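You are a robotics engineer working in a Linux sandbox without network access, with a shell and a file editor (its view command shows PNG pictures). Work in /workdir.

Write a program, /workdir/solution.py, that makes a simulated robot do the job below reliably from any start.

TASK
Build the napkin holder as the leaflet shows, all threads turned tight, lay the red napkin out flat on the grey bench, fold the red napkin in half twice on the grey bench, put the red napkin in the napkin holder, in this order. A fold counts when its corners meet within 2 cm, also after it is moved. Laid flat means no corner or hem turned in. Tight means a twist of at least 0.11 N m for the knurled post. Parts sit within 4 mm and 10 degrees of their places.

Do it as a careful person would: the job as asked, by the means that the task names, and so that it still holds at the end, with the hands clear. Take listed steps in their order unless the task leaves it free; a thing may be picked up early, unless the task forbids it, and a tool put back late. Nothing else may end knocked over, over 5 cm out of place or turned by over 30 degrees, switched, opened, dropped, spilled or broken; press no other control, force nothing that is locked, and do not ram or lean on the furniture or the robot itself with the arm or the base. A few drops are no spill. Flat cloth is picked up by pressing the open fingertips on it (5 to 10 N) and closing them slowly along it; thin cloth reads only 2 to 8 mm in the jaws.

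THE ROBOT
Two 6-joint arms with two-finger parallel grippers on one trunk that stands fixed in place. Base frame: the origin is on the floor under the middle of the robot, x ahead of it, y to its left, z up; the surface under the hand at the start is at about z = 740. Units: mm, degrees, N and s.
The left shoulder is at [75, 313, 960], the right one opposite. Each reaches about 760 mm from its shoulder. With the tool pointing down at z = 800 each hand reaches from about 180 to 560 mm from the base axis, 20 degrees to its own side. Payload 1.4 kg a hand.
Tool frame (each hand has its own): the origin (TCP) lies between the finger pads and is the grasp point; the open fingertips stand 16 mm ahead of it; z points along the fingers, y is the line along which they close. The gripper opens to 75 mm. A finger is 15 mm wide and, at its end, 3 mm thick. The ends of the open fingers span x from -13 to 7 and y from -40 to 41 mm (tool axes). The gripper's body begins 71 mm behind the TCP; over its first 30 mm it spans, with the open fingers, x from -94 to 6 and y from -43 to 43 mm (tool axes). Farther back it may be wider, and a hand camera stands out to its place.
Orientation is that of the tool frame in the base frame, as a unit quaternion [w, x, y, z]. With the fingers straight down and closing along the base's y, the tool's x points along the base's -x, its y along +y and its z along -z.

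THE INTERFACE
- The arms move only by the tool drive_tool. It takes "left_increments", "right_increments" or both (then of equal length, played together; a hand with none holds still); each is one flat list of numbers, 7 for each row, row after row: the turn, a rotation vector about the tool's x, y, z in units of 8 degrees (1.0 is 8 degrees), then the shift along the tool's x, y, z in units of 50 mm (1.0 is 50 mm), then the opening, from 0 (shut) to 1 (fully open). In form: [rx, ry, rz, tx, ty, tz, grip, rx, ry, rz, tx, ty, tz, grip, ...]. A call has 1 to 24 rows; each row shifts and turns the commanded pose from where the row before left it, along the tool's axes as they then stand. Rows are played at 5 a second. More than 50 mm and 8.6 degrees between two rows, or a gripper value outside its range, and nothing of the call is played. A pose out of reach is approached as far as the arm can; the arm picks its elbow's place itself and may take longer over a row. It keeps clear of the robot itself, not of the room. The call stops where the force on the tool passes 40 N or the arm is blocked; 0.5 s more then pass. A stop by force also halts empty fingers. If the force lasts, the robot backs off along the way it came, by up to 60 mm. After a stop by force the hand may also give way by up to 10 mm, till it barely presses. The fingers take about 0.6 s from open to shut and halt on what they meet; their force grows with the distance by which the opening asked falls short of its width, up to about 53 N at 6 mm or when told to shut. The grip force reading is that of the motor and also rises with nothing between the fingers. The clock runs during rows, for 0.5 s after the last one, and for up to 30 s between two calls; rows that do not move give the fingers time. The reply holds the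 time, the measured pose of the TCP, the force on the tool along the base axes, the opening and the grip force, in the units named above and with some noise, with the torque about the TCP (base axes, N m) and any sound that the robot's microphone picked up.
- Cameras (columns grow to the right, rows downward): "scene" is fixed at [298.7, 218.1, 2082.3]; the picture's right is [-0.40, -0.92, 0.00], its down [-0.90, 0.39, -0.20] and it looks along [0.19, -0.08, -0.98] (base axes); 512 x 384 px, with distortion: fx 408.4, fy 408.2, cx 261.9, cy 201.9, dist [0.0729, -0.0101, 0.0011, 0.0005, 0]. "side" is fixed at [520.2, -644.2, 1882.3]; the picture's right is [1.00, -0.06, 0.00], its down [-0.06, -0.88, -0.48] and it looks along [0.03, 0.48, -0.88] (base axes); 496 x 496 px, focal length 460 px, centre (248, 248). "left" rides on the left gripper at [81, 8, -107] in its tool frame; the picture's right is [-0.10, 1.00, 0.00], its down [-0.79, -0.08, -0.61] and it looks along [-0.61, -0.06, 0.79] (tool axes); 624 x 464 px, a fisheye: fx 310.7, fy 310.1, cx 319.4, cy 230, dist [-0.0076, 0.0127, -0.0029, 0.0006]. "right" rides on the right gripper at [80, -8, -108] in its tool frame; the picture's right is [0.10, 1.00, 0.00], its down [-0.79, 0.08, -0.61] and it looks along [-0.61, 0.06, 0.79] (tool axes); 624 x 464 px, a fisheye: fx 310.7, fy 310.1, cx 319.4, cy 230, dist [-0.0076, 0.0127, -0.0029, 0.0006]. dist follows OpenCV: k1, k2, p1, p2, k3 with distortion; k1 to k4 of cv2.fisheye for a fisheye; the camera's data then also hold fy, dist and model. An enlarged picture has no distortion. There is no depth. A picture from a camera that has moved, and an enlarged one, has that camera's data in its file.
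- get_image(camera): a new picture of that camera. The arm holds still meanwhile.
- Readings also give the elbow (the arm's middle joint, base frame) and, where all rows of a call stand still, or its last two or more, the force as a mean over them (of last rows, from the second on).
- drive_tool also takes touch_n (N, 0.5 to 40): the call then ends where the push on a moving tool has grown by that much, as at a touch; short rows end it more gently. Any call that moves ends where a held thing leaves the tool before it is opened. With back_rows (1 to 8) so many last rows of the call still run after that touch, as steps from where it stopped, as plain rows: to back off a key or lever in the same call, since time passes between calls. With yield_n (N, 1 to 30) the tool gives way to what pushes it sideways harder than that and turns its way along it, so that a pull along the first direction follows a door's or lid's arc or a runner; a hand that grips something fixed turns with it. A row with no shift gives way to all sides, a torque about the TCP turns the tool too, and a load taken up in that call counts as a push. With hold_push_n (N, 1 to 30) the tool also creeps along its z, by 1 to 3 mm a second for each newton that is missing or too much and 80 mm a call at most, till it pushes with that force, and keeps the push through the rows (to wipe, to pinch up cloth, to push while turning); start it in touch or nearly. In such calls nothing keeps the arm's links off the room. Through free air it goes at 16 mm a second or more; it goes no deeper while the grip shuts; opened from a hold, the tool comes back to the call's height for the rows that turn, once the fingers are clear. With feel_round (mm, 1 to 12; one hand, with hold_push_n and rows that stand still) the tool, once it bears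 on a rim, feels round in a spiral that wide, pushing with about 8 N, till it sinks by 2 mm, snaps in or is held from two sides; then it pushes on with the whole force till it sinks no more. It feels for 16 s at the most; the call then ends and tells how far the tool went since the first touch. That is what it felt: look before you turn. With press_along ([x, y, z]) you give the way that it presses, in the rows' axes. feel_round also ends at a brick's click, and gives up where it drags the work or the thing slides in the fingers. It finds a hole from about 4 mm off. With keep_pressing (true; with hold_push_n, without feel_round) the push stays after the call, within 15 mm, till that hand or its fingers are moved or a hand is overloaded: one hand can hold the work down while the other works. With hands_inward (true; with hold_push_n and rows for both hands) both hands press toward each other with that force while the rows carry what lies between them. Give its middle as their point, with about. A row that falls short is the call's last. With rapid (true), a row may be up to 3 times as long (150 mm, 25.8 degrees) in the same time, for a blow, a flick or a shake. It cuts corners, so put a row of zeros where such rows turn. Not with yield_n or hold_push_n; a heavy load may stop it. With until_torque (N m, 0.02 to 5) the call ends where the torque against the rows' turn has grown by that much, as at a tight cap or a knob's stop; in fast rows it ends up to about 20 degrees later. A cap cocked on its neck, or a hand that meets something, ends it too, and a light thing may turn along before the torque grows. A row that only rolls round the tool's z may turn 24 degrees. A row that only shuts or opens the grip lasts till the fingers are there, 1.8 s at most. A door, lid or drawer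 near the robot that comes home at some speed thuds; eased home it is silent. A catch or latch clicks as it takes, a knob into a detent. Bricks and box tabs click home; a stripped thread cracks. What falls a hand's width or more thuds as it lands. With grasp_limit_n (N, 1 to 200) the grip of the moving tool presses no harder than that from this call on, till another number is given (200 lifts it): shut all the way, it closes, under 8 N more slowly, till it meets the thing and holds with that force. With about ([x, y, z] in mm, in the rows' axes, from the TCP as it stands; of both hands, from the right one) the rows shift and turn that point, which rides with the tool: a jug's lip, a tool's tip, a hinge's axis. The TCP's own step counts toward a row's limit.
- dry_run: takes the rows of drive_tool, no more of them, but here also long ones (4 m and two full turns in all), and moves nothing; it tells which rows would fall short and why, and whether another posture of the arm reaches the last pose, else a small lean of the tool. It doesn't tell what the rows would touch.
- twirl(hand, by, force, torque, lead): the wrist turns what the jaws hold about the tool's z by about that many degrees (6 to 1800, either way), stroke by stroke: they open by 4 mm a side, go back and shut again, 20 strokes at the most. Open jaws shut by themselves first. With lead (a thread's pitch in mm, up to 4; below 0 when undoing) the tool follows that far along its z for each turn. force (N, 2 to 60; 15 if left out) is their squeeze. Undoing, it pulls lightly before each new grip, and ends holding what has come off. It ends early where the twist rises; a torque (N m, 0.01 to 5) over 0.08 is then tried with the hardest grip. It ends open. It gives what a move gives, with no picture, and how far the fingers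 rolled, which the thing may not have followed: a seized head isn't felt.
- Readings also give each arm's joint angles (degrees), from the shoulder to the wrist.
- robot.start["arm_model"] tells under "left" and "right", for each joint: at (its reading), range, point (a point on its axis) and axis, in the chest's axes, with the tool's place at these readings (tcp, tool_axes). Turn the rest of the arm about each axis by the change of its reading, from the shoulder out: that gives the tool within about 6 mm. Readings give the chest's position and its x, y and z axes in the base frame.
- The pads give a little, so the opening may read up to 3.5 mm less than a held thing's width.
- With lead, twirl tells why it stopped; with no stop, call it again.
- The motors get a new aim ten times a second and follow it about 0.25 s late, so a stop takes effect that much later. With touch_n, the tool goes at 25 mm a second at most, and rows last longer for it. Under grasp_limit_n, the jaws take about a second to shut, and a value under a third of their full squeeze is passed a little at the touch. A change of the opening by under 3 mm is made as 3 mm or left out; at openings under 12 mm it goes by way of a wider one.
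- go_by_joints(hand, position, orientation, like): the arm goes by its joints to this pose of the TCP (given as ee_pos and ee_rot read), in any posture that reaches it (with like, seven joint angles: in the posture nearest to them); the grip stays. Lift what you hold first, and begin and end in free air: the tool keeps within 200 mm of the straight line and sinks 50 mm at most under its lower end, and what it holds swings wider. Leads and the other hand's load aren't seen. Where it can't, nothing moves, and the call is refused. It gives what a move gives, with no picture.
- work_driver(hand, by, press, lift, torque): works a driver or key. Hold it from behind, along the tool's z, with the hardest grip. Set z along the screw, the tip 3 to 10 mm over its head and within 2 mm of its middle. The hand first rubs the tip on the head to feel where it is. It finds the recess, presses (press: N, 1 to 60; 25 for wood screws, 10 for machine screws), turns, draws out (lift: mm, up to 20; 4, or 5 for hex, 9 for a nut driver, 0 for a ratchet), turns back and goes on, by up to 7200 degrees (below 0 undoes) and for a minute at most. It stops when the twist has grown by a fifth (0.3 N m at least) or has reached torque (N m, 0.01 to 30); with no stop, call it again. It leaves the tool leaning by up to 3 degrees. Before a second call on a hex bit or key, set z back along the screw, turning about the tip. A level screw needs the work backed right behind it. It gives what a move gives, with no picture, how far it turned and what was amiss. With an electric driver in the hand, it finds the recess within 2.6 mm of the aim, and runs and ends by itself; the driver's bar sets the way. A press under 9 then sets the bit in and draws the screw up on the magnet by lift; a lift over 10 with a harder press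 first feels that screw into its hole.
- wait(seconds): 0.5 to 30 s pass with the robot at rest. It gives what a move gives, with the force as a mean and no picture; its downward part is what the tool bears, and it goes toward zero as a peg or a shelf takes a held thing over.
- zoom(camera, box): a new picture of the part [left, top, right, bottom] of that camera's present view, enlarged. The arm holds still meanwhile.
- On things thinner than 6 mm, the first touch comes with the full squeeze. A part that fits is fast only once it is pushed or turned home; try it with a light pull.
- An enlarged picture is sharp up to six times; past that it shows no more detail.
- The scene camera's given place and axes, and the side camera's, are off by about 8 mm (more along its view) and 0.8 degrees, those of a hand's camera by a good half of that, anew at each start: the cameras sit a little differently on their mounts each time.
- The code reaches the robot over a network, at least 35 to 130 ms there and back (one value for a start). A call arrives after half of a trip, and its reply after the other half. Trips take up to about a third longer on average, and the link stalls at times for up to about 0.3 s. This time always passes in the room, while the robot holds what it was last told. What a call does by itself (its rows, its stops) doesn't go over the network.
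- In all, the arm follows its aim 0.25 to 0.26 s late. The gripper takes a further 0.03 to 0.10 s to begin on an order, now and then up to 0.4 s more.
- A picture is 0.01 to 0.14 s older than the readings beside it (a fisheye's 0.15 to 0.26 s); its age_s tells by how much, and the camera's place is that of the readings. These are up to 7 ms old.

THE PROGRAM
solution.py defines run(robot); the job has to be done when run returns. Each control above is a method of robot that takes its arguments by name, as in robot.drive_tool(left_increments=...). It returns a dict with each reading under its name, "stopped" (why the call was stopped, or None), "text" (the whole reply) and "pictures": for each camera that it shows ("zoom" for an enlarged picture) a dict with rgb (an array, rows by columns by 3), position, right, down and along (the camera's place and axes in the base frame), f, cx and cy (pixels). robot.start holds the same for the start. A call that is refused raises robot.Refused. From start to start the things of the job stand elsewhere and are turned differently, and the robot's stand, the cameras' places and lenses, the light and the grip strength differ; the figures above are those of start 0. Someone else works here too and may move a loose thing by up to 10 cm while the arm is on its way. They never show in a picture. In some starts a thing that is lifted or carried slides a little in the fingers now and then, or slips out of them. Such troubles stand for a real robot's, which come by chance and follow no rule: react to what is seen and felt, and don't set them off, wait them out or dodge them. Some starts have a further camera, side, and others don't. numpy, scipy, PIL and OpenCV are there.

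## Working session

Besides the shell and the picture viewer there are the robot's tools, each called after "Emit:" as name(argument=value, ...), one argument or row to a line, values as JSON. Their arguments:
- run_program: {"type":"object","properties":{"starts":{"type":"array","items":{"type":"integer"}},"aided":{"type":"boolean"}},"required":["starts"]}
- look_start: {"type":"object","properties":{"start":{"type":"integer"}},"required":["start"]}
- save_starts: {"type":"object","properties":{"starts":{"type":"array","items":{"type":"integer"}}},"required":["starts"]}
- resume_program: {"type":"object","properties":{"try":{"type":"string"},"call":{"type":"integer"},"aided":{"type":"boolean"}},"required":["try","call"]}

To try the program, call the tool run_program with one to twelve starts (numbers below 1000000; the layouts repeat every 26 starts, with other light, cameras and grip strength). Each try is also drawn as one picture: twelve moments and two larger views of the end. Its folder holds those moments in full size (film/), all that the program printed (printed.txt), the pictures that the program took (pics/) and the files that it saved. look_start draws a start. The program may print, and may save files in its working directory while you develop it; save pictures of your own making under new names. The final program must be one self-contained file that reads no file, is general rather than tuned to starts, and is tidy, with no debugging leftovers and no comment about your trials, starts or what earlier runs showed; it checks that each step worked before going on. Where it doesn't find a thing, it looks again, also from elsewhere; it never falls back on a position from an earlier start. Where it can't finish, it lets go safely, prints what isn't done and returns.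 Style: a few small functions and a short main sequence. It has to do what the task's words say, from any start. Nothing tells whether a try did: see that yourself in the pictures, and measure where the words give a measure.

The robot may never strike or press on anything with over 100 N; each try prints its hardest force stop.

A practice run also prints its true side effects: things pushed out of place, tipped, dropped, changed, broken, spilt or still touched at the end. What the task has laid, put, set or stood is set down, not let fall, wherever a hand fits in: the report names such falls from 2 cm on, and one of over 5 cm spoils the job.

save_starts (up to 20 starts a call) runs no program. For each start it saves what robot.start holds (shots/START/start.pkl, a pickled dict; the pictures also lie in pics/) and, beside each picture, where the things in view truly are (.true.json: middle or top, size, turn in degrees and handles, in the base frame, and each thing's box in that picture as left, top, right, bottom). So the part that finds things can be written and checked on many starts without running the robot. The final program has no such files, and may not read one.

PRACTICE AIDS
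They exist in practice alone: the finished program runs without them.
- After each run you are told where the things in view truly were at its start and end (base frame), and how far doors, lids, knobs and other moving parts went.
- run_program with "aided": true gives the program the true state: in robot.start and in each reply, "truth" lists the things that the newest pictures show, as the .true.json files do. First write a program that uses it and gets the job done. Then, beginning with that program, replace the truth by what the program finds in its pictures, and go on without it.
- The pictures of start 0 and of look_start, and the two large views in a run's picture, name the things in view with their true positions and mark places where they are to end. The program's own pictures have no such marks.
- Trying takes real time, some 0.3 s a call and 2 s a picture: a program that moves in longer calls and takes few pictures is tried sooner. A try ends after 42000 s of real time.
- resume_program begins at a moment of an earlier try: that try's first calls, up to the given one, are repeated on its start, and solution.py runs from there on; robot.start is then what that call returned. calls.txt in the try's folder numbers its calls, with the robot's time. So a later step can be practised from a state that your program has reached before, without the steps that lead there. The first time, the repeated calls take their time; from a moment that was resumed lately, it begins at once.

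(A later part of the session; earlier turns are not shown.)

```bash
cd /workdir; python3 - <<'E'
s=open('src/e_parts.py').read()
s=s.replace('''    grips = [g for z in (12, 24) for g in grips_along(shift(z=z) @ turn(X, 90), 15.6, spins, (0, 15, -15, 30, -30, 45, -45), 9)]
    grips += grips_along(shift(z=48) @ turn(X, 90), 24.8, spins, (0, -20, 20, -40), 7)
''','''    grips = [g for z, depth in ((10, 9), (22, 9), (16, 13), (28, 13))
             for g in grips_along(shift(z=z) @ turn(X, 90), 15.6, range(0, 360, 10), (0, 15, -15, 30, -30, 45, -45), depth)]
    grips += grips_along(shift(z=48) @ turn(X, 90), 24.8, spins, (0, -20, 20, -40), 10)
''')
s=s.replace('''    """(Tool pose, width) pairs that close across a rod or edge running along the place's y, `depth` ahead of the TCP."""
    return [(place @ turn(Y, spin) @ turn(X, lean) @ turn(Z, yaw) @ DOWN @ shift(z=-depth), width)
''','''    """(Tool pose, width, depth) of grips across a rod or edge that runs along the place's y, `depth` ahead of the TCP."""
    return [(place @ turn(Y, spin) @ turn(X, lean) @ turn(Z, yaw) @ DOWN @ shift(z=-depth), width, depth)
''')
s=s.replace('''        grips = last_grips + [(g, w) for g, w in grips if ball_gap(place_balls(g, hand_balls(w)), self.balls) > -1.5]
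        self.grips, self.widths = np.array([g for g, _ in grips]), np.array([w for _, w in grips])
''','''        grips = last_grips + [grip for grip in grips if ball_gap(place_balls(grip[0], hand_balls(grip[1])), self.balls) > -1.5]
        self.grips, self.widths, self.depths = (np.array(column) for column in zip(*grips))
''')
s=s.replace("@ DOWN, 24.8) for a in spins]","@ DOWN, 24.8, 0) for a in spins]")
open('src/e_parts.py','w').write(s)
s=open('src/a_zshapes.py').read()
s=s.replace("def hand_balls(width):","@functools.lru_cache(64)\ndef hand_balls(width):")
open('src/a_zshapes.py','w').write(s)
s=open('src/a_geometry.py').read()
s=s.replace("import contextlib\n","import contextlib\nimport functools\n")
open('src/a_geometry.py','w').write(s)
s=open('src/f_assemble.py').read()
s=s.replace("margin = np.minimum(np.minimum(0.7 * slack[some], 2 * gaps + 2), 6) - (14 - spare) / 3","margin = np.minimum(np.minimum(0.7 * slack[some], 2 * gaps + 4), 6) - (14 - spare) / 3 - 2 * (kind.depths[some] > 11)")
s+='''

# ---------------------------------------------------------------- seating the parts

def sight_seat(room, part):
    """See how the part sits in the right hand and where the holder is from there; returns the holder's pose."""
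    hand, kind = room.rig.right, part.kind
    view = hand.picture()
    near = room.rig.zoom(view, np.r_[carry(part.pose, kind.points), carry(room.holder @ part.seat, box((-20, 20), (-20, 20), (0,)))], 104)
    middle, camera = pose(part.middle, hand.pose), [view.tool, hand.mount]
    holder, held = Unknown(room.holder, (5, 5, 2), (0.5, 0.5, 1.5)), Unknown(middle, (2, 0.5, 2), (3, 4, 3))
    body = [held, inv(middle) @ part.pose]
    hiding = own_hand(view, camera) + [(body, kind.solids)] + [([holder, p.seat], p.kind.solids) for p in room.parts if p.fast]
    sights = [Sight(view, camera, [holder], HOLDER, hiding), Sight(near, camera, [holder], HOLDER + STUDS, hiding),
              Sight(near, camera, body, kind.solids, own_hand(view, camera))]
    fit(sights[:1], [holder], NEAR_SEARCH)
    fit(sights, [holder, held], (20, 14, 10, 7, 5, 3, 2))
    shares = [s.matched() / max(20, s.expected) for s in sights]
    trace(sights, f"seat {np.round(shares, 2)}")
    if shares[0] < 0.5:
        raise Lost("the holder is not where it was")
    if shares[2] > 0.5:
        part.pose = resolve(body)
        hand.grasp = inv(hand.pose) @ part.pose
    return holder.value
'''
open('src/f_assemble.py','w').write(s)
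E
cat > tests/asm2.py <<'E'
def relink(room):
    for p in room.parts: p.kind = {'post': POST, 'rail': RAIL}.get(p.kind.name, PLATE); p.balls = p.kind.balls
def tp(room, name='knurled post'):
    room.rig.robot.get_image(camera='side'); return [(t['centre'], t['yaw'], t['tilt']) for t in things(room.rig, name) if 'centre' in t and t['centre'][1] < 0]
@guard
def run(robot):
    room, _ = restore(robot, '040_start9', 104); rig = room.rig; relink(room)
    hand = rig.right; part = hand.part; kind = part.kind
    tools = room.holder @ part.seat @ kind.turns @ inv(hand.grasp)
    k = np.argmin(np.abs(hand.joints(tools)[:, 5]) + 1000 * (hand.slack(tools) < 3))
    holder = room.holder
    def goal(z): return moved(holder @ part.seat @ kind.turns[k] @ inv(hand.grasp), z * Z)
    travel(room, hand, goal(45))
    for z in (28, 20, 14):
        hand.go(goal(z), 15); hand.settle(goal(z), 0.6)
        holder = sight_seat(room, part); say(z, untwist(inv(room.holder) @ holder), at(hand.grasp), hand.grasp[:3, 2] * 57.3, at(inv(holder @ part.seat) @ part.pose))
    hand.settle(goal(13), 0.4); checkpoint(room, 'hover', (holder, k))
    base = hand.aim
    for z in (10, 7, 4):
        hand.follow([moved(base, (z - 13) * Z)] * 2); say(z, at(inv(holder @ part.seat) @ part.pose), hand.force)
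    for f in (3, 6):
        hand.follow([hand.pushing(moved(base, -8 * Z), -f * Z, (0, 0, 52))] * 2); say('f', f, at(inv(holder @ part.seat) @ part.pose), hand.force, tp(room))
    checkpoint(room, 'on', (holder, k))
    r = rig.update(robot.twirl(hand='right', by=720, force=15, torque=0.16, lead=1.0)); say(r['text'][:600], r['stopped']); say(at(inv(holder @ part.seat) @ part.pose), tp(room))
E
python3 build.py tests/common.py tests/asm2.py; grep -n "040" runs/040_start9/calls.txt | head -2; tail -2 runs/040_start9/calls.txt
```

```text
103 136.8 s zoom
104 136.9 s zoom
```

Emit:
resume_program(
  try="040_start9",
  call=104,
  aided=true,
)

```text
start 9: the program ran to its end; ended at 219 s after 31 calls; force stops 0; side effects: none; picture: runs/041_start9/film.png
truly, at the start (base frame, mm): napkin holder middle [418.0, -387.0, 752.0], turned 17.0 degrees; name plate middle [310.0, 366.0, 769.0], turned -106.0 degrees; wire rail middle [496.0, 350.0, 778.0], turned -106.0 degrees; knurled post middle [395.0, 349.0, 760.0], turned 24.0 degrees; wire rail middle [477.0, 283.0, 778.0], turned -106.0 degrees; knurled post middle [515.0, 385.0, 758.0], turned 97.0 degrees; red napkin middle [368.0, 50.0, 757.0], its own corners [[406.0, 94.0, 740.0], [479.0, 15.0, 749.0], [350.0, -19.0, 741.0], [227.0, 154.0, 742.0]], 30% lying open; grey bench top [548.0, -20.0, 740.0], turned -90.0 degrees; napkin holder top [418.0, -387.0, 752.0], turned 17.0 degrees; rail board middle [433.0, 331.0, 755.0], turned -106.0 degrees
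truly, at the end (base frame, mm): napkin holder middle [418.0, -387.0, 752.0], turned 17.0 degrees; name plate middle [310.0, 366.0, 769.0], turned -106.0 degrees; wire rail middle [496.0, 351.0, 778.0], turned -106.0 degrees; knurled post middle [395.0, 349.0, 760.0], turned 24.0 degrees; wire rail middle [477.0, 283.0, 778.0], turned -106.0 degrees; knurled post middle [323.0, -280.0, 783.0], turned 84.0 degrees; red napkin middle [368.0, 50.0, 757.0], its own corners [[406.0, 94.0, 740.0], [479.0, 15.0, 749.0], [350.0, -19.0, 741.0], [227.0, 154.0, 742.0]], 30% lying open; grey bench top [548.0, -20.0, 740.0], turned -90.0 degrees; napkin holder top [418.0, -387.0, 752.0], turned 17.0 degrees; rail board middle [433.0, 331.0, 755.0], turned -106.0 degrees; leaflet middle [750.0, -365.0, 873.0], turned -98.0 degrees
28 [-0.1 -0.8 -1.3  0.7  0.3 -0.2] [-0.1 -0.2 52.1] [ -0.1   0.4 -57.3] [ 1.4  0.9 28.8]
20 [ 0.4 -0.2 -1.2  0.2  0.3 -0. ] [ 0.2 -0.2 51.5] [  0.1   0.3 -57.3] [-1.  -0.1 21.3]
14 [ 1.5  1.  -1.4  0.3  0.3  0.2] [ 0.3 -0.1 51.3] [  0.2   0.3 -57.3] [-0.1 -0.5 14.4]
10 [ 1.1 -0.3 11. ] [-0.2  0.7 -1.4]
7 [ 1.  -0.3 10.6] [ 1.1 -0.1  0.2]
4 [ 0.5 -1.   9.6] [-0.1  0.   2.7]
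f 3 [ 0.  -1.6  5.1] [-0.9  0.3  2.1] [([322.0, -280.0, 785.0], -176.0, 1)]
f 6 [ 0.1 -1.2  3.5] [ 1.  -0.3  3.1] [([322.0, -280.0, 783.0], -176.0, 0)]
time: 218.8
left_ee_pos: [183.6, 456.3, 977.1]
left_ee_rot: [0.007, -0.261, 0.965, -0.001]
left_wrist_force: [0.1, 0.2, -0.9]
left_mean force: [-0.07, -0.34, -0.25]
left_moment: [0.02, -0.03, 0.03]
left_grip_width: 24.9
left_grasp_force: 0.0
left_joint angles: [-48.2, -7.5, 0.0, 112.1, 74.7, 89.5, -18.0]
left_elbow: [51.0, 289.0, 1222.2]
right_ee_pos: [325.0, -284.3, 798.7]
right_ee_rot: [-0.003, 0.88, 0.475, 0.01]
right_wrist_force: [-0.1, 0.3, 0.2]
right_mean force: [0.69, 0.65, 0.2]
right_moment: [0.01, 0.04, 0.0]
right_grip_width: 74.8
right_grasp_force: 0.0
right_joint angles: [-5.6, 9.5, None
[ 1.6 -2.1 -5.4] [([323.0, -280.0, 783.0], 84.0, 0)]
```

```bash
cd /workdir; python3 - <<'E'
import sys; sys.path.insert(0,'dev')
from util import *
c=calls('041_start9')
for n,a,r in c:
    if n=='twirl': print(r['text'][590:]); print([k for k in r])
E
tail -3 runs/041_start9/log.txt | cut -c1-200; grep checkpoint runs/041_start9/log.txt; dev/t.sh 3 500 041_start9 0-5
```

```text
-5.6, 9.5, 0.0, 140.5, 29.1, 89.1, 117.7]
right_elbow: [123.0, -306.0, 1220.0]
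chest position: [-0.0, -0.1, 959.9]
chest axes: [[1.0, 0.0, 0.0], [0.0, 1.0, 0.0], [0.0, 0.0, 1.0]]
fingers rolled: 102.0
strokes: 4
['stopped', 'text', 'time', 'left_ee_pos', 'left_ee_rot', 'left_wrist_force', 'left_mean force', 'left_moment', 'left_grip_width', 'left_grasp_force', 'left_joint angles', 'left_elbow', 'right_ee_pos', 'right_ee_rot', 'right_wrist_force', 'right_mean force', 'right_moment', 'right_grip_width', 'right_grasp_force', 'right_joint angles', 'right_elbow', 'chest position', 'chest axes', 'fingers rolled', 'strokes', 'truth', 'pictures']
right_grasp_force: 0.0
right_joint angles: [-5.6, 9.5, None
[ 1.6 -2.1 -5.4] [([323.0, -280.0, 783.0], 84.0, 0)]
[checkpoint hover: call 126]
[checkpoint on: call 133]
```

View /workdir/a.png

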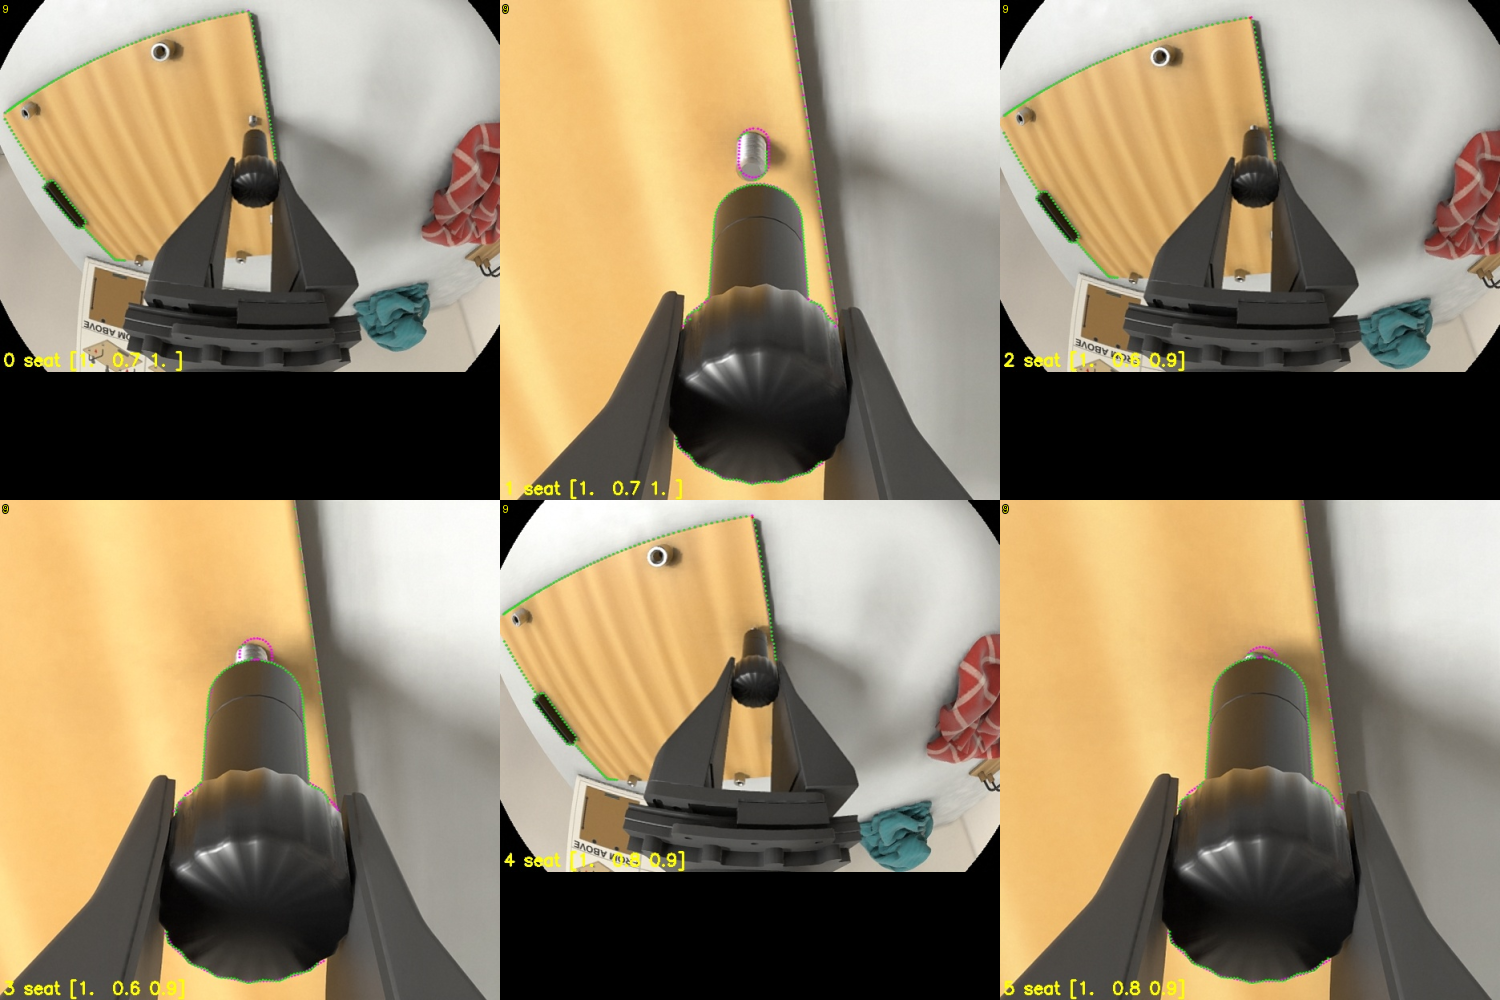

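```bash
cd /workdir; tail -4 runs/041_start9/calls.txt | cut -c1-200; cat >> tests/common.py <<'E'
def relink(room):
    for p in room.parts: p.kind = {'post': POST, 'rail': RAIL}.get(p.kind.name, PLATE); p.balls = p.kind.balls
def tp(room, name='knurled post'):
    room.rig.robot.get_image(camera='side'); return [(t['centre'], t['yaw'], t['tilt']) for t in things(room.rig, name) if 'centre' in t and t['centre'][1] < 0]
E
cat > tests/asm2.py <<'E'
@guard
def run(robot):
    room, (holder, k) = restore(robot, '041_start9', 133); rig = room.rig; relink(room)
    hand = rig.right; part = hand.part; kind = part.kind
    top = hand.pose; hand.part = None
    hand.follow([moved(top, 0 * Z)] * 2, 34)
    for start in (-95, -95, -60):
        q = hand.joints(top @ kind.turns)[:, 5]; goal = top @ kind.turns[np.argmin(np.abs(q - start))]
        hand.command = hand.read.copy()
        a = hand.joints(goal)[5] - hand.joints(hand.aim)[5]; sgn = np.sign(hand.joints(hand.aim @ turn(Z, 1))[5] - hand.joints(hand.aim)[5])
        hand.go(hand.aim @ turn(Z, sgn * a / 2), opening=36); hand.go(goal); hand.settle(goal, 0.8)
        t = rig.reply['time']; say('j6', rig.reply['right_joint angles'], sgn)
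        r = rig.update(robot.twirl(hand='right', by=900, force=15, torque=0.16, lead=1.0)); say(r['time'] - t, r['text'].split('chest axes')[1][50:], r['stopped'], r['right_joint angles'], untwist(inv(top) @ hand.pose), tp(room))
E
python3 build.py tests/common.py tests/asm2.py
```

```text
132 157.8 s drive_tool
133 157.8 s get_image
134 218.8 s twirl
135 218.8 s get_image
```

Emit:
resume_program(
  try="041_start9",
  call=133,
  aided=true,
)

```text
start 9: the program ran to its end; ended at 376 s after 20 calls; force stops 0; side effects: none; picture: runs/042_start9/film.png
truly, at the start (base frame, mm): napkin holder middle [418.0, -387.0, 752.0], turned 17.0 degrees; name plate middle [310.0, 366.0, 769.0], turned -106.0 degrees; wire rail middle [496.0, 350.0, 778.0], turned -106.0 degrees; knurled post middle [395.0, 349.0, 760.0], turned 24.0 degrees; wire rail middle [477.0, 283.0, 778.0], turned -106.0 degrees; knurled post middle [515.0, 385.0, 758.0], turned 97.0 degrees; red napkin middle [368.0, 50.0, 757.0], its own corners [[406.0, 94.0, 740.0], [479.0, 15.0, 749.0], [350.0, -19.0, 741.0], [227.0, 154.0, 742.0]], 30% lying open; grey bench top [548.0, -20.0, 740.0], turned -90.0 degrees; napkin holder top [418.0, -387.0, 752.0], turned 17.0 degrees; rail board middle [433.0, 331.0, 755.0], turned -106.0 degrees
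truly, at the end (base frame, mm): napkin holder middle [419.0, -386.0, 752.0], turned 17.0 degrees; name plate middle [310.0, 366.0, 769.0], turned -106.0 degrees; wire rail middle [496.0, 351.0, 778.0], turned -106.0 degrees; knurled post middle [395.0, 349.0, 760.0], turned 24.0 degrees; wire rail middle [477.0, 283.0, 778.0], turned -106.0 degrees; knurled post middle [323.0, -280.0, 781.0], turned -52.0 degrees; red napkin middle [368.0, 50.0, 757.0], its own corners [[406.0, 94.0, 740.0], [479.0, 15.0, 749.0], [350.0, -19.0, 741.0], [227.0, 154.0, 742.0]], 30% lying open; grey bench top [548.0, -20.0, 740.0], turned -90.0 degrees; napkin holder top [419.0, -386.0, 752.0], turned 17.0 degrees; rail board middle [433.0, 331.0, 755.0], turned -106.0 degrees; leaflet middle [750.0, -365.0, 873.0], turned -98.0 degrees
j6 [14.3, 9.2, 0.0, 137.9, 30.4, 89.9, -93.2] 1.0
64.1 0]]
fingers rolled: 212.0
strokes: 4 None [-6.3, 8.1, 0.0, 142.4, 27.2, 88.5, 117.6] [ -1.2  -3.4   8.4  -1.1   1.8 126.2] [([323.0, -279.0, 783.0], -24.0, 0)]
j6 [14.4, 8.9, 0.0, 138.2, 30.3, 90.0, -93.0] 1.0
65.19999999999999 0]]
fingers rolled: 212.0
strokes: 4 None [-5.7, 7.2, 0.0, 142.0, 28.6, 88.9, 117.7] [ -0.9  -1.9   4.2  -0.8   1.5 125.8] [([323.0, -279.0, 782.0], 127.0, 0)]
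j6 [13.6, 13.1, 0.0, 132.9, 31.4, 90.3, -64.0] 1.0
64.0 0]]
fingers rolled: 182.0
strokes: 4 None [-6.5, 8.0, 0.0, 142.3, 27.5, 88.3, 117.7] [ -1.3  -4.    7.7  -1.2   2.  126.7] [([323.0, -280.0, 781.0], -52.0, 0)]
```

```bash
cd /workdir
cat > tests/asm2.py <<'E'
@guard
def run(robot):
    room, (holder, k) = restore(robot, '041_start9', 133); rig = room.rig; relink(room)
    hand = rig.right; part = hand.part; kind = part.kind
    top = holder @ part.seat @ shift(z=56) @ DOWN; hand.part = None
    rolls = np.array([top @ turn(Z, a) for a in np.arange(0, 720, 7.5)]); q = hand.joints(rolls)[:, 5]
    i = np.argmin(np.abs(q[:48] + 95)); stroke = rolls[i:i + 24]; say(q[i], q[i + 23])
    hand.jaws(36, grasp_limit_n=10); hand.command = hand.read.copy()
    j = np.argmin([apart(hand.aim, t)[1] for t in stroke]); hand.follow(stroke[:j + 1][::-1])
    for n in range(17):
        hand.settle(stroke[0], 1.0, 2); hand.jaws(0); t0 = rig.reply['time']; f = rig.reply['right_grasp_force']
        stop = hand.follow(list(stroke[1:]) + [stroke[-1]]); m = rig.reply['right_moment']; lag = hand.joints(hand.aim)[5] - hand.joints(hand.pose)[5]
        say(n, stop, f, hand.width, m, round(lag, 2), at(inv(top) @ hand.pose), tp(room), [l for l in rig.reply['text'].split('\n') if 'sound' in l or 'crack' in l])
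        hand.jaws(35); hand.follow(stroke[::-3], rapid=True); hand.follow(stroke[:1])
        if n == 9: checkpoint(room, 'n9', (holder, stroke))
    clock(room, 'end')
E
python3 build.py tests/common.py tests/asm2.py
```

```text
(no output)
```

Emit:
resume_program(
  try="041_start9",
  call=133,
  aided=true,
)

```text
start 9: the program ran to its end; ended at 386 s after 138 calls; force stops 0; side effects: none; picture: runs/043_start9/film.png
truly, at the start (base frame, mm): napkin holder middle [418.0, -387.0, 752.0], turned 17.0 degrees; name plate middle [310.0, 366.0, 769.0], turned -106.0 degrees; wire rail middle [496.0, 350.0, 778.0], turned -106.0 degrees; knurled post middle [395.0, 349.0, 760.0], turned 24.0 degrees; wire rail middle [477.0, 283.0, 778.0], turned -106.0 degrees; knurled post middle [515.0, 385.0, 758.0], turned 97.0 degrees; red napkin middle [368.0, 50.0, 757.0], its own corners [[406.0, 94.0, 740.0], [479.0, 15.0, 749.0], [350.0, -19.0, 741.0], [227.0, 154.0, 742.0]], 30% lying open; grey bench top [548.0, -20.0, 740.0], turned -90.0 degrees; napkin holder top [418.0, -387.0, 752.0], turned 17.0 degrees; rail board middle [433.0, 331.0, 755.0], turned -106.0 degrees
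truly, at the end (base frame, mm): napkin holder middle [417.0, -386.0, 752.0], turned 17.0 degrees; name plate middle [310.0, 366.0, 769.0], turned -106.0 degrees; wire rail middle [496.0, 351.0, 778.0], turned -106.0 degrees; knurled post middle [395.0, 349.0, 760.0], turned 24.0 degrees; wire rail middle [477.0, 283.0, 778.0], turned -106.0 degrees; knurled post middle [321.0, -280.0, 780.0], turned -176.0 degrees; red napkin middle [368.0, 50.0, 757.0], its own corners [[406.0, 94.0, 740.0], [479.0, 15.0, 749.0], [350.0, -19.0, 741.0], [227.0, 154.0, 742.0]], 30% lying open; grey bench top [548.0, -20.0, 740.0], turned -90.0 degrees; napkin holder top [417.0, -386.0, 752.0], turned 17.0 degrees; rail board middle [433.0, 331.0, 755.0], turned -106.0 degrees; leaflet middle [750.0, -365.0, 873.0], turned -98.0 degrees
-91.57594620528693 62.21323458341773
0 None 10.7 23.8 [-0.04, 0.14, 0.05] 0.7 [-0.8 -1.3 -0.2] [([322.0, -280.0, 783.0], 13.0, 0)] []
1 None 9.9 23.8 [-0.06, 0.06, 0.03] 1.1 [-0.7 -1.9  1.5] [([322.0, -280.0, 782.0], -158.0, 0)] []
2 None 6.8 24.1 [0.04, 0.0, 0.03] 0.96 [-0.8 -1.5  0.1] [([322.0, -280.0, 782.0], 33.0, 0)] []
3 None 8.6 23.8 [-0.03, -0.02, 0.09] 0.76 [ 0.1 -2.1  1.3] [([322.0, -280.0, 781.0], -140.0, 0)] []
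4 None 6.8 24.1 [-0.08, 0.1, 0.05] 1.01 [-0.5 -2.7  0.9] [([322.0, -280.0, 781.0], 50.0, 0)] []
5 None 10.7 23.8 [0.04, 0.01, 0.06] 0.91 [-0.2 -1.3  0. ] [([322.0, -280.0, 780.0], -121.0, 0)] []
6 None 11.1 23.8 [-0.04, -0.03, 0.16] 1.89 [ 0.1 -0.2  2. ] [([321.0, -280.0, 780.0], -176.0, 0)] []
7 None 11.1 23.8 [-0.03, -0.07, 0.12] 1.61 [ 0.3 -1.4  2.7] [([321.0, -280.0, 780.0], -176.0, 0)] []
8 None 8.8 23.8 [0.04, 0.03, 0.13] 1.28 [0.5 0.3 2.4] [([321.0, -280.0, 780.0], -176.0, 0)] []
9 None 9.2 23.8 [-0.11, 0.19, 0.12] 1.57 [ 0.2 -0.8  2.5] [([321.0, -280.0, 780.0], -176.0, 0)] []
10 None 11.1 23.8 [-0.01, 0.0, 0.11] 1.5 [ 0.1 -1.   3.6] [([321.0, -280.0, 780.0], -176.0, 0)] []
11 None 11.0 24.1 [-0.01, 0.08, 0.09] 1.6 [ 0.6 -0.8  2.4] [([321.0, -280.0, 780.0], -176.0, 0)] []
12 None 11.2 24.1 [0.01, 0.0, 0.13] 1.53 [ 0.4 -0.6  2.7] [([321.0, -280.0, 780.0], -176.0, 0)] []
13 None 14.4 23.8 [0.1, -0.09, 0.11] 1.89 [0.5 0.2 2.2] [([321.0, -280.0, 780.0], -176.0, 0)] []
14 None 10.7 23.8 [-0.05, 0.02, 0.12] 1.82 [ 0.5 -1.   2.7] [([321.0, -280.0, 780.0], -176.0, 0)] []
15 None 9.1 23.8 [-0.02, -0.01, 0.14] 1.36 [ 0.4 -0.5  2.1] [([321.0, -280.0, 780.0], -176.0, 0)] []
16 None 10.7 23.8 [-0.06, 0.06, 0.12] 1.77 [ 0.2 -1.   2.5] [([321.0, -280.0, 780.0], -176.0, 0)] []
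```

```bash
cd /workdir; grep checkpoint runs/043_start9/log.txt; N=$(grep -o "n9: call [0-9]*" runs/043_start9/log.txt | grep -o "[0-9]*$"); cat > tests/asm2.py <<E
@guard
def run(robot):
    room, (holder, stroke) = restore(robot, '043_start9', $N); rig = room.rig; relink(room)
    hand = rig.right; part = room.parts[0]; kind = part.kind
    top = holder @ part.seat @ shift(z=56) @ DOWN
    def look(name):
        v = look_at(room, rig.left, carry(top, (0, 0, 40)), 330, along=unit([0.2, -1, -0.3]), lowest=800) if name == 'a' else rig.left.picture()
        keep(rig.zoom(v, carry(top, box((-30, 30), (-30, 30), (-5, 65)))), name)
    look('a')
    for n, g in enumerate((16, 22, 30, 40, 200)):
        hand.settle(stroke[0], 1.0, 2); hand.jaws(0, grasp_limit_n=g); f = rig.reply['right_grasp_force']; out = []
        for i in range(1, 5):
            stop = hand.follow([stroke[i]] * 2); out.append((rig.reply['right_moment'][2], round(float(hand.joints(hand.aim)[5] - hand.joints(hand.pose)[5]), 1)))
        say(g, stop, f, hand.width, out, tp(room), things(rig, 'napkin holder')[0], rig.reply['text'].split('chest axes')[1][52:])
        hand.jaws(35); hand.follow(stroke[:4][::-1])
    look('b')
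E
python3 build.py tests/common.py tests/asm2.py; echo $N
```

```text
[checkpoint n9: call 215]
215
```

Emit:
resume_program(
  try="043_start9",
  call=215,
  aided=true,
)

```text
start 9: the program ran to its end; ended at 347 s after 55 calls; force stops 0; side effects: none; picture: runs/044_start9/film.png
truly, at the start (base frame, mm): napkin holder middle [418.0, -387.0, 752.0], turned 17.0 degrees; name plate middle [310.0, 366.0, 769.0], turned -106.0 degrees; wire rail middle [496.0, 350.0, 778.0], turned -106.0 degrees; knurled post middle [395.0, 349.0, 760.0], turned 24.0 degrees; wire rail middle [477.0, 283.0, 778.0], turned -106.0 degrees; knurled post middle [515.0, 385.0, 758.0], turned 97.0 degrees; red napkin middle [368.0, 50.0, 757.0], its own corners [[406.0, 94.0, 740.0], [479.0, 15.0, 749.0], [350.0, -19.0, 741.0], [227.0, 154.0, 742.0]], 30% lying open; grey bench top [548.0, -20.0, 740.0], turned -90.0 degrees; napkin holder top [418.0, -387.0, 752.0], turned 17.0 degrees; rail board middle [433.0, 331.0, 755.0], turned -106.0 degrees
truly, at the end (base frame, mm): napkin holder middle [417.0, -386.0, 752.0], turned 17.0 degrees; name plate middle [310.0, 366.0, 769.0], turned -106.0 degrees; wire rail middle [496.0, 351.0, 778.0], turned -106.0 degrees; knurled post middle [395.0, 349.0, 760.0], turned 24.0 degrees; wire rail middle [477.0, 283.0, 778.0], turned -106.0 degrees; knurled post middle [321.0, -280.0, 780.0], turned -176.0 degrees; red napkin middle [368.0, 50.0, 757.0], its own corners [[406.0, 94.0, 740.0], [479.0, 15.0, 749.0], [350.0, -19.0, 741.0], [227.0, 154.0, 742.0]], 30% lying open; grey bench top [548.0, -20.0, 740.0], turned -90.0 degrees; napkin holder top [417.0, -386.0, 752.0], turned 17.0 degrees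; leaflet middle [750.0, -365.0, 873.0], turned -98.0 degrees; rail board middle [433.0, 331.0, 755.0], turned -106.0 degrees
16 None 14.1 23.5 [(0.15, 1.6), (0.14, 1.8), (0.11, 1.6), (0.28, 2.1)] [([321.0, -280.0, 780.0], -176.0, 0)] {'name': 'napkin holder', 'centre': [417.0, -386.0, 752.0], 'size': [284.0, 284.0, 25.0], 'yaw': 17.0, 'tilt': 0, 'foot_top_z': [740.0, 765.0]} ]
22 None 19.6 23.5 [(0.21, 2.1), (0.29, 2.2), (0.21, 1.8), (0.22, 2.1)] [([321.0, -280.0, 780.0], -176.0, 0)] {'name': 'napkin holder', 'centre': [417.0, -386.0, 752.0], 'size': [284.0, 284.0, 25.0], 'yaw': 17.0, 'tilt': 0, 'foot_top_z': [740.0, 765.0]} ]
30 None 31.0 23.2 [(0.31, 2.8), (0.41, 3.2), (0.18, 2.6), (0.37, 2.6)] [([321.0, -280.0, 780.0], -176.0, 0)] {'name': 'napkin holder', 'centre': [417.0, -386.0, 752.0], 'size': [284.0, 284.0, 25.0], 'yaw': 17.0, 'tilt': 0, 'foot_top_z': [740.0, 765.0]} ]
40 None 36.0 23.2 [(0.39, 3.0), (0.36, 3.1), (0.28, 2.4), (0.33, 3.3)] [([321.0, -280.0, 780.0], -176.0, 0)] {'name': 'napkin holder', 'centre': [417.0, -386.0, 752.0], 'size': [284.0, 284.0, 25.0], 'yaw': 17.0, 'tilt': 0, 'foot_top_z': [740.0, 765.0]} ]
200 None 52.0 23.0 [(0.42, 3.8), (0.46, 3.4), (0.34, 2.7), (0.47, 3.6)] [([321.0, -280.0, 780.0], -176.0, 0)] {'name': 'napkin holder', 'centre': [417.0, -386.0, 752.0], 'size': [284.0, 284.0, 25.0], 'yaw': 17.0, 'tilt': 0, 'foot_top_z': [740.0, 765.0]} ]
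```

```bash
cd /workdir; dev/m.sh 044_start9 2 450 a b
```

```text
(no output)
```

View /workdir/a.png

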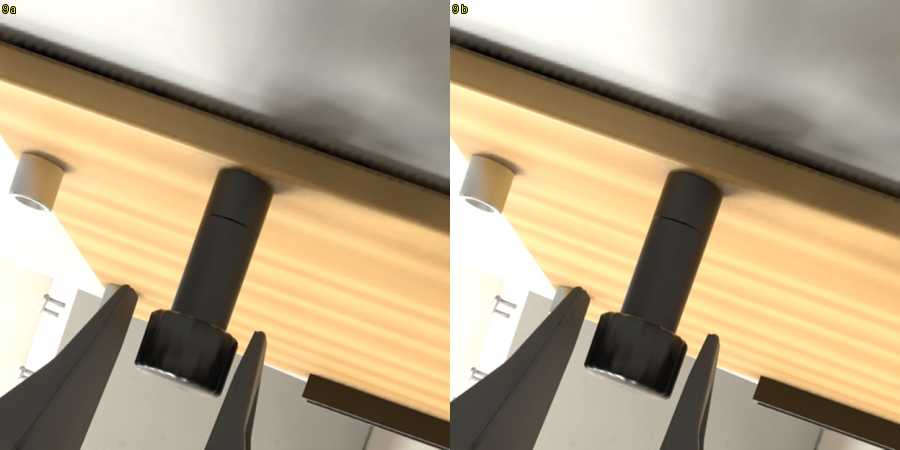

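```bash
cd /workdir
python3 - <<'E'
s=open('src/a_zshapes.py').read()
s=s.replace("HOLDER_HALF, HOLDER_TOP = 142.0, 8.0","HOLDER_HALF, HOLDER_TOP = 142.0, 12.0").replace("60.0, 131.0, 18.0","60.0, 131.0, 22.0").replace("-130.5, 21.0","-130.5, 25.0")
s=s.replace("(-HOLDER_HALF, HOLDER_HALF), (0, HOLDER_TOP))","(-HOLDER_HALF, HOLDER_HALF), (4, HOLDER_TOP))").replace("rod((x, STUD_Y, 9),","rod((x, STUD_Y, STUD_TOP - 1),")
open('src/a_zshapes.py','w').write(s)
s=open('src/f_assemble.py').read()
s+='''

def over_seat(room, part):
    """Bring the held part close over its seat; returns the seat's pose as the hand sees it."""
    hand, kind = room.rig.right, part.kind
    tools = room.holder @ part.seat @ kind.turns @ inv(hand.grasp)
    slack = np.minimum(hand.slack(tools), hand.slack(moved(tools, 45 * Z)))
    inward = unit(at(room.holder) - part.middle * 0 - at(room.holder @ part.seat)) @ -tools[:, :3, 0].T
    turned = part.seat @ kind.turns[np.argmax(np.minimum(slack, 8) + inward)]
    seat = room.holder @ turned
    travel(room, hand, moved(seat @ inv(hand.grasp), (kind.mouth + 35) * Z))
    check_grasp(room, hand)
    for height in (18, 6):
        hand.go(moved(seat @ inv(hand.grasp), (kind.mouth + height) * Z), 15)
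        hand.settle(moved(seat @ inv(hand.grasp), (kind.mouth + height) * Z))
        seat = sight_seat(room, part) @ turned
    return seat


def push_in(room, part, seat, force, depth):
    """Lower the held part into its seat, trying a little to each side till its foot gets down to `depth`."""
    hand, kind = room.rig.right, part.kind
    tool = seat @ inv(hand.grasp)
    for aside in ((0, 0), (1.5, 0), (-1.5, 0), (0, 1.5), (0, -1.5), (2.2, 2.2), (-2.2, -2.2), (2.2, -2.2), (-2.2, 2.2)):
        above = moved(tool, seat[:3, :3] @ (*aside, kind.mouth + 4))
        hand.go(above)
        hand.settle(above, 0.5)
        down = moved(hand.aim, -(kind.mouth + 2) * Z)
        hand.follow(hand.line(down, 4) + [hand.pushing(down, -force * Z, at(hand.grasp))] * 2)
        print("   push", kind.name, aside, untwist(inv(seat) @ part.pose), hand.force)
        if (inv(seat) @ part.pose)[2, 3] < depth:
            return down
    hand.go(moved(tool, (kind.mouth + 30) * Z))
    raise Lost(f"a {kind.name} does not go into its seat")


def release(room, hand, spare=10.0):
    hand.part = None
    hand.jaws(hand.width + spare, grasp_limit_n=200)
    hand.go(backed(hand.aim, 45))


def strokes(hand, top):
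    """The longest run of poses in which the hand can roll round a post's head."""
    rolls = np.array([top @ turn(Z, a) for a in np.arange(0, 720, 7.5)])
    good = (hand.slack(rolls) > 2) & (np.abs(hand.joints(rolls)[:, 5]) < 100)
    runs = [list(run) for ok, run in itertools.groupby(range(len(rolls)), good.__getitem__) if ok]
    return rolls[max(runs, key=len, default=[])[:24]]


def screw_on(room, part, seat):
    """Turn a post down its stud till the jaws slip round its head; their squeeze sets the torque."""
    hand = room.rig.right
    down = push_in(room, part, seat, 5, 6.5)
    stroke = strokes(hand, seat @ shift(z=54) @ DOWN)
    hand.part, opening = None, part.kind.widths[0] + 11
    hand.go(down, 3, grasp_limit_n=SCREW_SQUEEZE)
    now = np.argmin([apart(hand.aim, t)[1] for t in stroke])
    hand.follow(stroke[now:])
    turned, stalls = 7.5 * (len(stroke) - 1 - now), 0
    while stalls < 2 and turned < 2400:
        hand.jaws(opening)
        hand.follow([*stroke[::-3], stroke[0]], rapid=True)
        hand.settle(stroke[0], 1.2, 2)
        if hand.jaws(0) < opening - 16:
            raise Lost("a post came off its stud")
        hand.follow([*stroke[1:], stroke[-1]])
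        lag = hand.joints(hand.aim)[5] - hand.joints(hand.pose)[5]
        turned, stalls = turned + 7.5 * (len(stroke) - 1), (stalls + 1) * (lag > 1.9)
        print("   stroke", turned, lag, room.rig.reply["right_moment"][2], untwist(inv(stroke[-1]) @ hand.pose)[:3])
    release(room, hand)
    if stalls < 2:
        raise Failed("a post does not get tight")


def press_home(room, part, seat, force):
    hand = room.rig.right
    down = push_in(room, part, seat, 5, part.kind.mouth - 3.5)
    for f in np.arange(10, force + 1, 5):
        stop = hand.follow([hand.pushing(down, -f * Z, at(hand.grasp))] * 2)
        print("   press", f, stop, untwist(inv(seat) @ part.pose), hand.force, room.rig.reply["text"].split("chest axes")[1][52:])
    hand.go(down, 20)
    release(room, hand)
'''
s=s.replace("ALL_ATTITUDES = attitudes(range(0, 106, 15))","ALL_ATTITUDES = attitudes(range(0, 106, 15))\nSCREW_SQUEEZE = 30.0")
s=s.replace("at(room.holder) - part.middle * 0 - at(","at(room.holder) - at(")
open('src/f_assemble.py','w').write(s)
E
cat > tests/asm1.py <<'E'
@guard
def run(robot):
    room = surveyed(robot); rig = room.rig
    park(room, *rig.hands); find_clutter(room); list_parts(room)
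    say('off', [(at(getattr(room, n))[:2] - things(rig, m)[0].get('centre', things(rig, m)[0].get('top'))[:2]).round(1).tolist() for n, m in (('holder', 'napkin holder'), ('board', 'rail board'))])
    for part in room.parts[:2]: search(room, part)
    checkpoint(room, 'found')
    for part in room.parts:
        hand = pick_up(room, part)
        pass_on(room, hand, *seating_grips(room, part)); checkpoint(room, 'passed')
        seat = over_seat(room, part); checkpoint(room, 'over', seat)
        if part.kind is POST: screw_on(room, part, seat)
        else: press_home(room, part, seat, 30 if part.kind is RAIL else 10)
        part.fast, part.pose = True, room.holder @ part.seat
        checkpoint(room, 'done'); clock(room, part.kind.name)
    park(room, *rig.hands); checkpoint(room, 'built')
E
rm cache/*.pkl; python3 build.py tests/common.py tests/asm1.py
```

```text
(no output)
```

Emit:
run_program(
  starts=[9,7],
  aided=true,
)

```text
start 9: the program ran to its end; ended at 338 s after 242 calls; force stops 0; side effects: nh post0 is still touched; picture: runs/045_start9/film.png
truly, at the start (base frame, mm): napkin holder middle [418.0, -387.0, 752.0], turned 17.0 degrees; name plate middle [310.0, 366.0, 769.0], turned -106.0 degrees; wire rail middle [496.0, 350.0, 778.0], turned -106.0 degrees; knurled post middle [395.0, 349.0, 760.0], turned 24.0 degrees; wire rail middle [477.0, 283.0, 778.0], turned -106.0 degrees; knurled post middle [515.0, 385.0, 758.0], turned 97.0 degrees; red napkin middle [368.0, 50.0, 757.0], its own corners [[406.0, 94.0, 740.0], [479.0, 15.0, 749.0], [350.0, -19.0, 741.0], [227.0, 154.0, 742.0]], 30% lying open; grey bench top [548.0, -20.0, 740.0], turned -90.0 degrees; napkin holder top [418.0, -387.0, 752.0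], turned 17.0 degrees; rail board middle [433.0, 331.0, 755.0], turned -106.0 degrees
truly, at the end (base frame, mm): napkin holder middle [417.0, -385.0, 752.0], turned 18.0 degrees; name plate middle [314.0, 367.0, 769.0], turned -106.0 degrees; wire rail middle [500.0, 350.0, 778.0], turned -106.0 degrees; knurled post middle [435.0, -243.0, 783.0], turned -153.0 degrees; wire rail middle [480.0, 283.0, 778.0], turned -106.0 degrees; knurled post middle [321.0, -280.0, 780.0], turned 147.0 degrees; red napkin middle [368.0, 50.0, 757.0], its own corners [[406.0, 94.0, 740.0], [479.0, 15.0, 749.0], [350.0, -19.0, 741.0], [227.0, 154.0, 742.0]], 30% lying open; grey bench top [548.0, -20.0, 740.0], turned -90.0 degrees; napkin holder top [417.0, -385.0, 752.0], turned 18.0 degrees; leaflet middle [750.0, -365.0, 873.0], turned -98.0 degrees; rail board middle [438.0, 332.0, 755.0], turned -106.0 degrees
off [[2.0, 4.1], [29.1, 8.5]]
EXC Refused('row 1 steps farther than a row can; nothing moved') ['drive:595', 'call:1805', 'call:68', '_answer:54']

start 7: the program ran to its end; ended at 170 s after 127 calls; force stops 0; side effects: nh post1 is still touched; picture: runs/045_start7/film.png
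truly, at the start (base frame, mm): napkin holder middle [378.0, -262.0, 752.0], turned -8.0 degrees; name plate middle [306.0, 424.0, 769.0], turned -99.0 degrees; wire rail middle [492.0, 428.0, 778.0], turned -99.0 degrees; knurled post middle [431.0, 280.0, 751.0], turned 63.0 degrees; wire rail middle [480.0, 359.0, 778.0], turned -99.0 degrees; knurled post middle [402.0, 241.0, 751.0], turned -81.0 degrees; red napkin middle [360.0, 31.0, 759.0], its own corners [[412.0, 88.0, 740.0], [462.0, -13.0, 747.0], [355.0, -49.0, 741.0], [248.0, 133.0, 741.0]], 26% lying open; grey bench top [548.0, 30.0, 740.0], turned -90.0 degrees; napkin holder top [378.0, -262.0, 752.0], turned -8.0 degrees; rail board middle [432.0, 402.0, 755.0], turned -99.0 degrees
truly, at the end (base frame, mm): napkin holder middle [378.0, -262.0, 752.0], turned -8.0 degrees; name plate middle [306.0, 424.0, 769.0], turned -99.0 degrees; wire rail middle [492.0, 428.0, 778.0], turned -99.0 degrees; knurled post middle [431.0, 280.0, 751.0], turned 63.0 degrees; wire rail middle [480.0, 359.0, 778.0], turned -99.0 degrees; knurled post middle [336.0, -125.0, 783.0], turned 62.0 degrees; red napkin middle [360.0, 31.0, 759.0], its own corners [[412.0, 88.0, 740.0], [462.0, -13.0, 747.0], [355.0, -49.0, 741.0], [248.0, 133.0, 741.0]], 26% lying open; grey bench top [548.0, 30.0, 740.0], turned -90.0 degrees; napkin holder top [378.0, -262.0, 752.0], turned -8.0 degrees; rail board middle [432.0, 402.0, 755.0], turned -99.0 degrees
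off [[4.5, 5.8], [1.1, 9.9]]
EXC Refused('row 1 steps farther than a row can; nothing moved') ['drive:595', 'call:1805', 'call:68', '_answer:54']
```

```bash
cd /workdir; cat runs/045_start9/log.txt | cut -c1-130 | head -75 | tr '\n' ';' | sed 's/   */ /g'; dev/t.sh 6 280 045_start9 0-1 8-22
```

```text
 t0 0.88; t1 0.60; t2 0.74; t3 0.18; t4 holder 0.97; t5 holder 1.00; t6 holder 1.00; t7 holder 1.00; t8 holder 1.00; t9 holder 1.00; t10 board 0.70; t11 board 0.84; t12 board 0.76; t13 board 0.71; t14 board 0.79; t15 board 0.93; t16 board 0.78; t17 board 0.79; t18 holder 1.00; t19 holder 1.00; t20 holder 0.94; t21 board 0.72;off [[2.0, 4.1], [29.1, 8.5]]; t22 post 0.87; t23 post 0.85;[checkpoint found: call 68]; pick left 7.626731224909677 816 29.6; t24 post 0.87; pick left 5.19913993956105 1716 29.6; t25 post 1.00; meeting 35.550912307231606 0; t26 post 0.95; t27 post 0.92; t28 post 0.94;[checkpoint passed: call 100]; t29 post 0.95; t30 seat [1. 0.8 1. ]; t31 seat [1. 0.8 1. ]; t32 seat [1. 0.8 1. ]; t33 seat [1. 0.8 1. ];[checkpoint over: call 115]; push post (0, 0) [ 0.7 -1.2 3.8 -0.2 -0.2 -0. ] [ 0.3 -0.7 5.6]; stroke 187.5 0.45946322768431 0.05 [-1.1 -1.3 0.5]; stroke 360.0 0.7614568859100501 0.07 [-0.9 -1.7 0.3]; stroke 532.5 0.6025803071727083 0.05 [ 0.2 -2.5 -0.1]; stroke 705.0 0.3415179326215636 0.01 [ 0.2 -1.9 0.5]; stroke 877.5 0.6282349027577965 0.11 [-0.3 -1.8 0.6]; stroke 1050.0 0.7065963694086719 0.03 [ 0.7 -1.8 0.1]; stroke 1222.5 2.367129185268169 0.37 [-2.1 -0.9 -0.6]; stroke 1395.0 2.874099415809731 0.42 [-1.1 -0.6 -1.5];[checkpoint done: call 174];post: sim 258 real 239 call 174; pick left 7.990604923851961 817 29.6; t34 post 0.98; pick left 7.8680843499533095 1969 38.8; t35 post 0.92; pick left 7.593130784255985 1969 38.8; t36 post 0.86; meeting 30.82774343381902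 17; t37 post 0.98; t38 post 0.70; t39 post 0.55; t40 post 0.88;[checkpoint passed: call 216]; t41 post 0.93; t42 seat [1. 0.8 0.9]; t43 seat [1. 0.8 0.9]; t44 seat [1. 0.9 0.9]; t45 seat [1. 0.9 0.9];[checkpoint over: call 233]; push post (0, 0) [ 1. -2.8 1.9 -0.6 -0.2 0. ] [2.1 1.5 4.5];Traceback (most recent call last):; File "solution.py", line 1880, in run; try: f(_Log(robot)); ~^^^^^^^^^^^^^;
```

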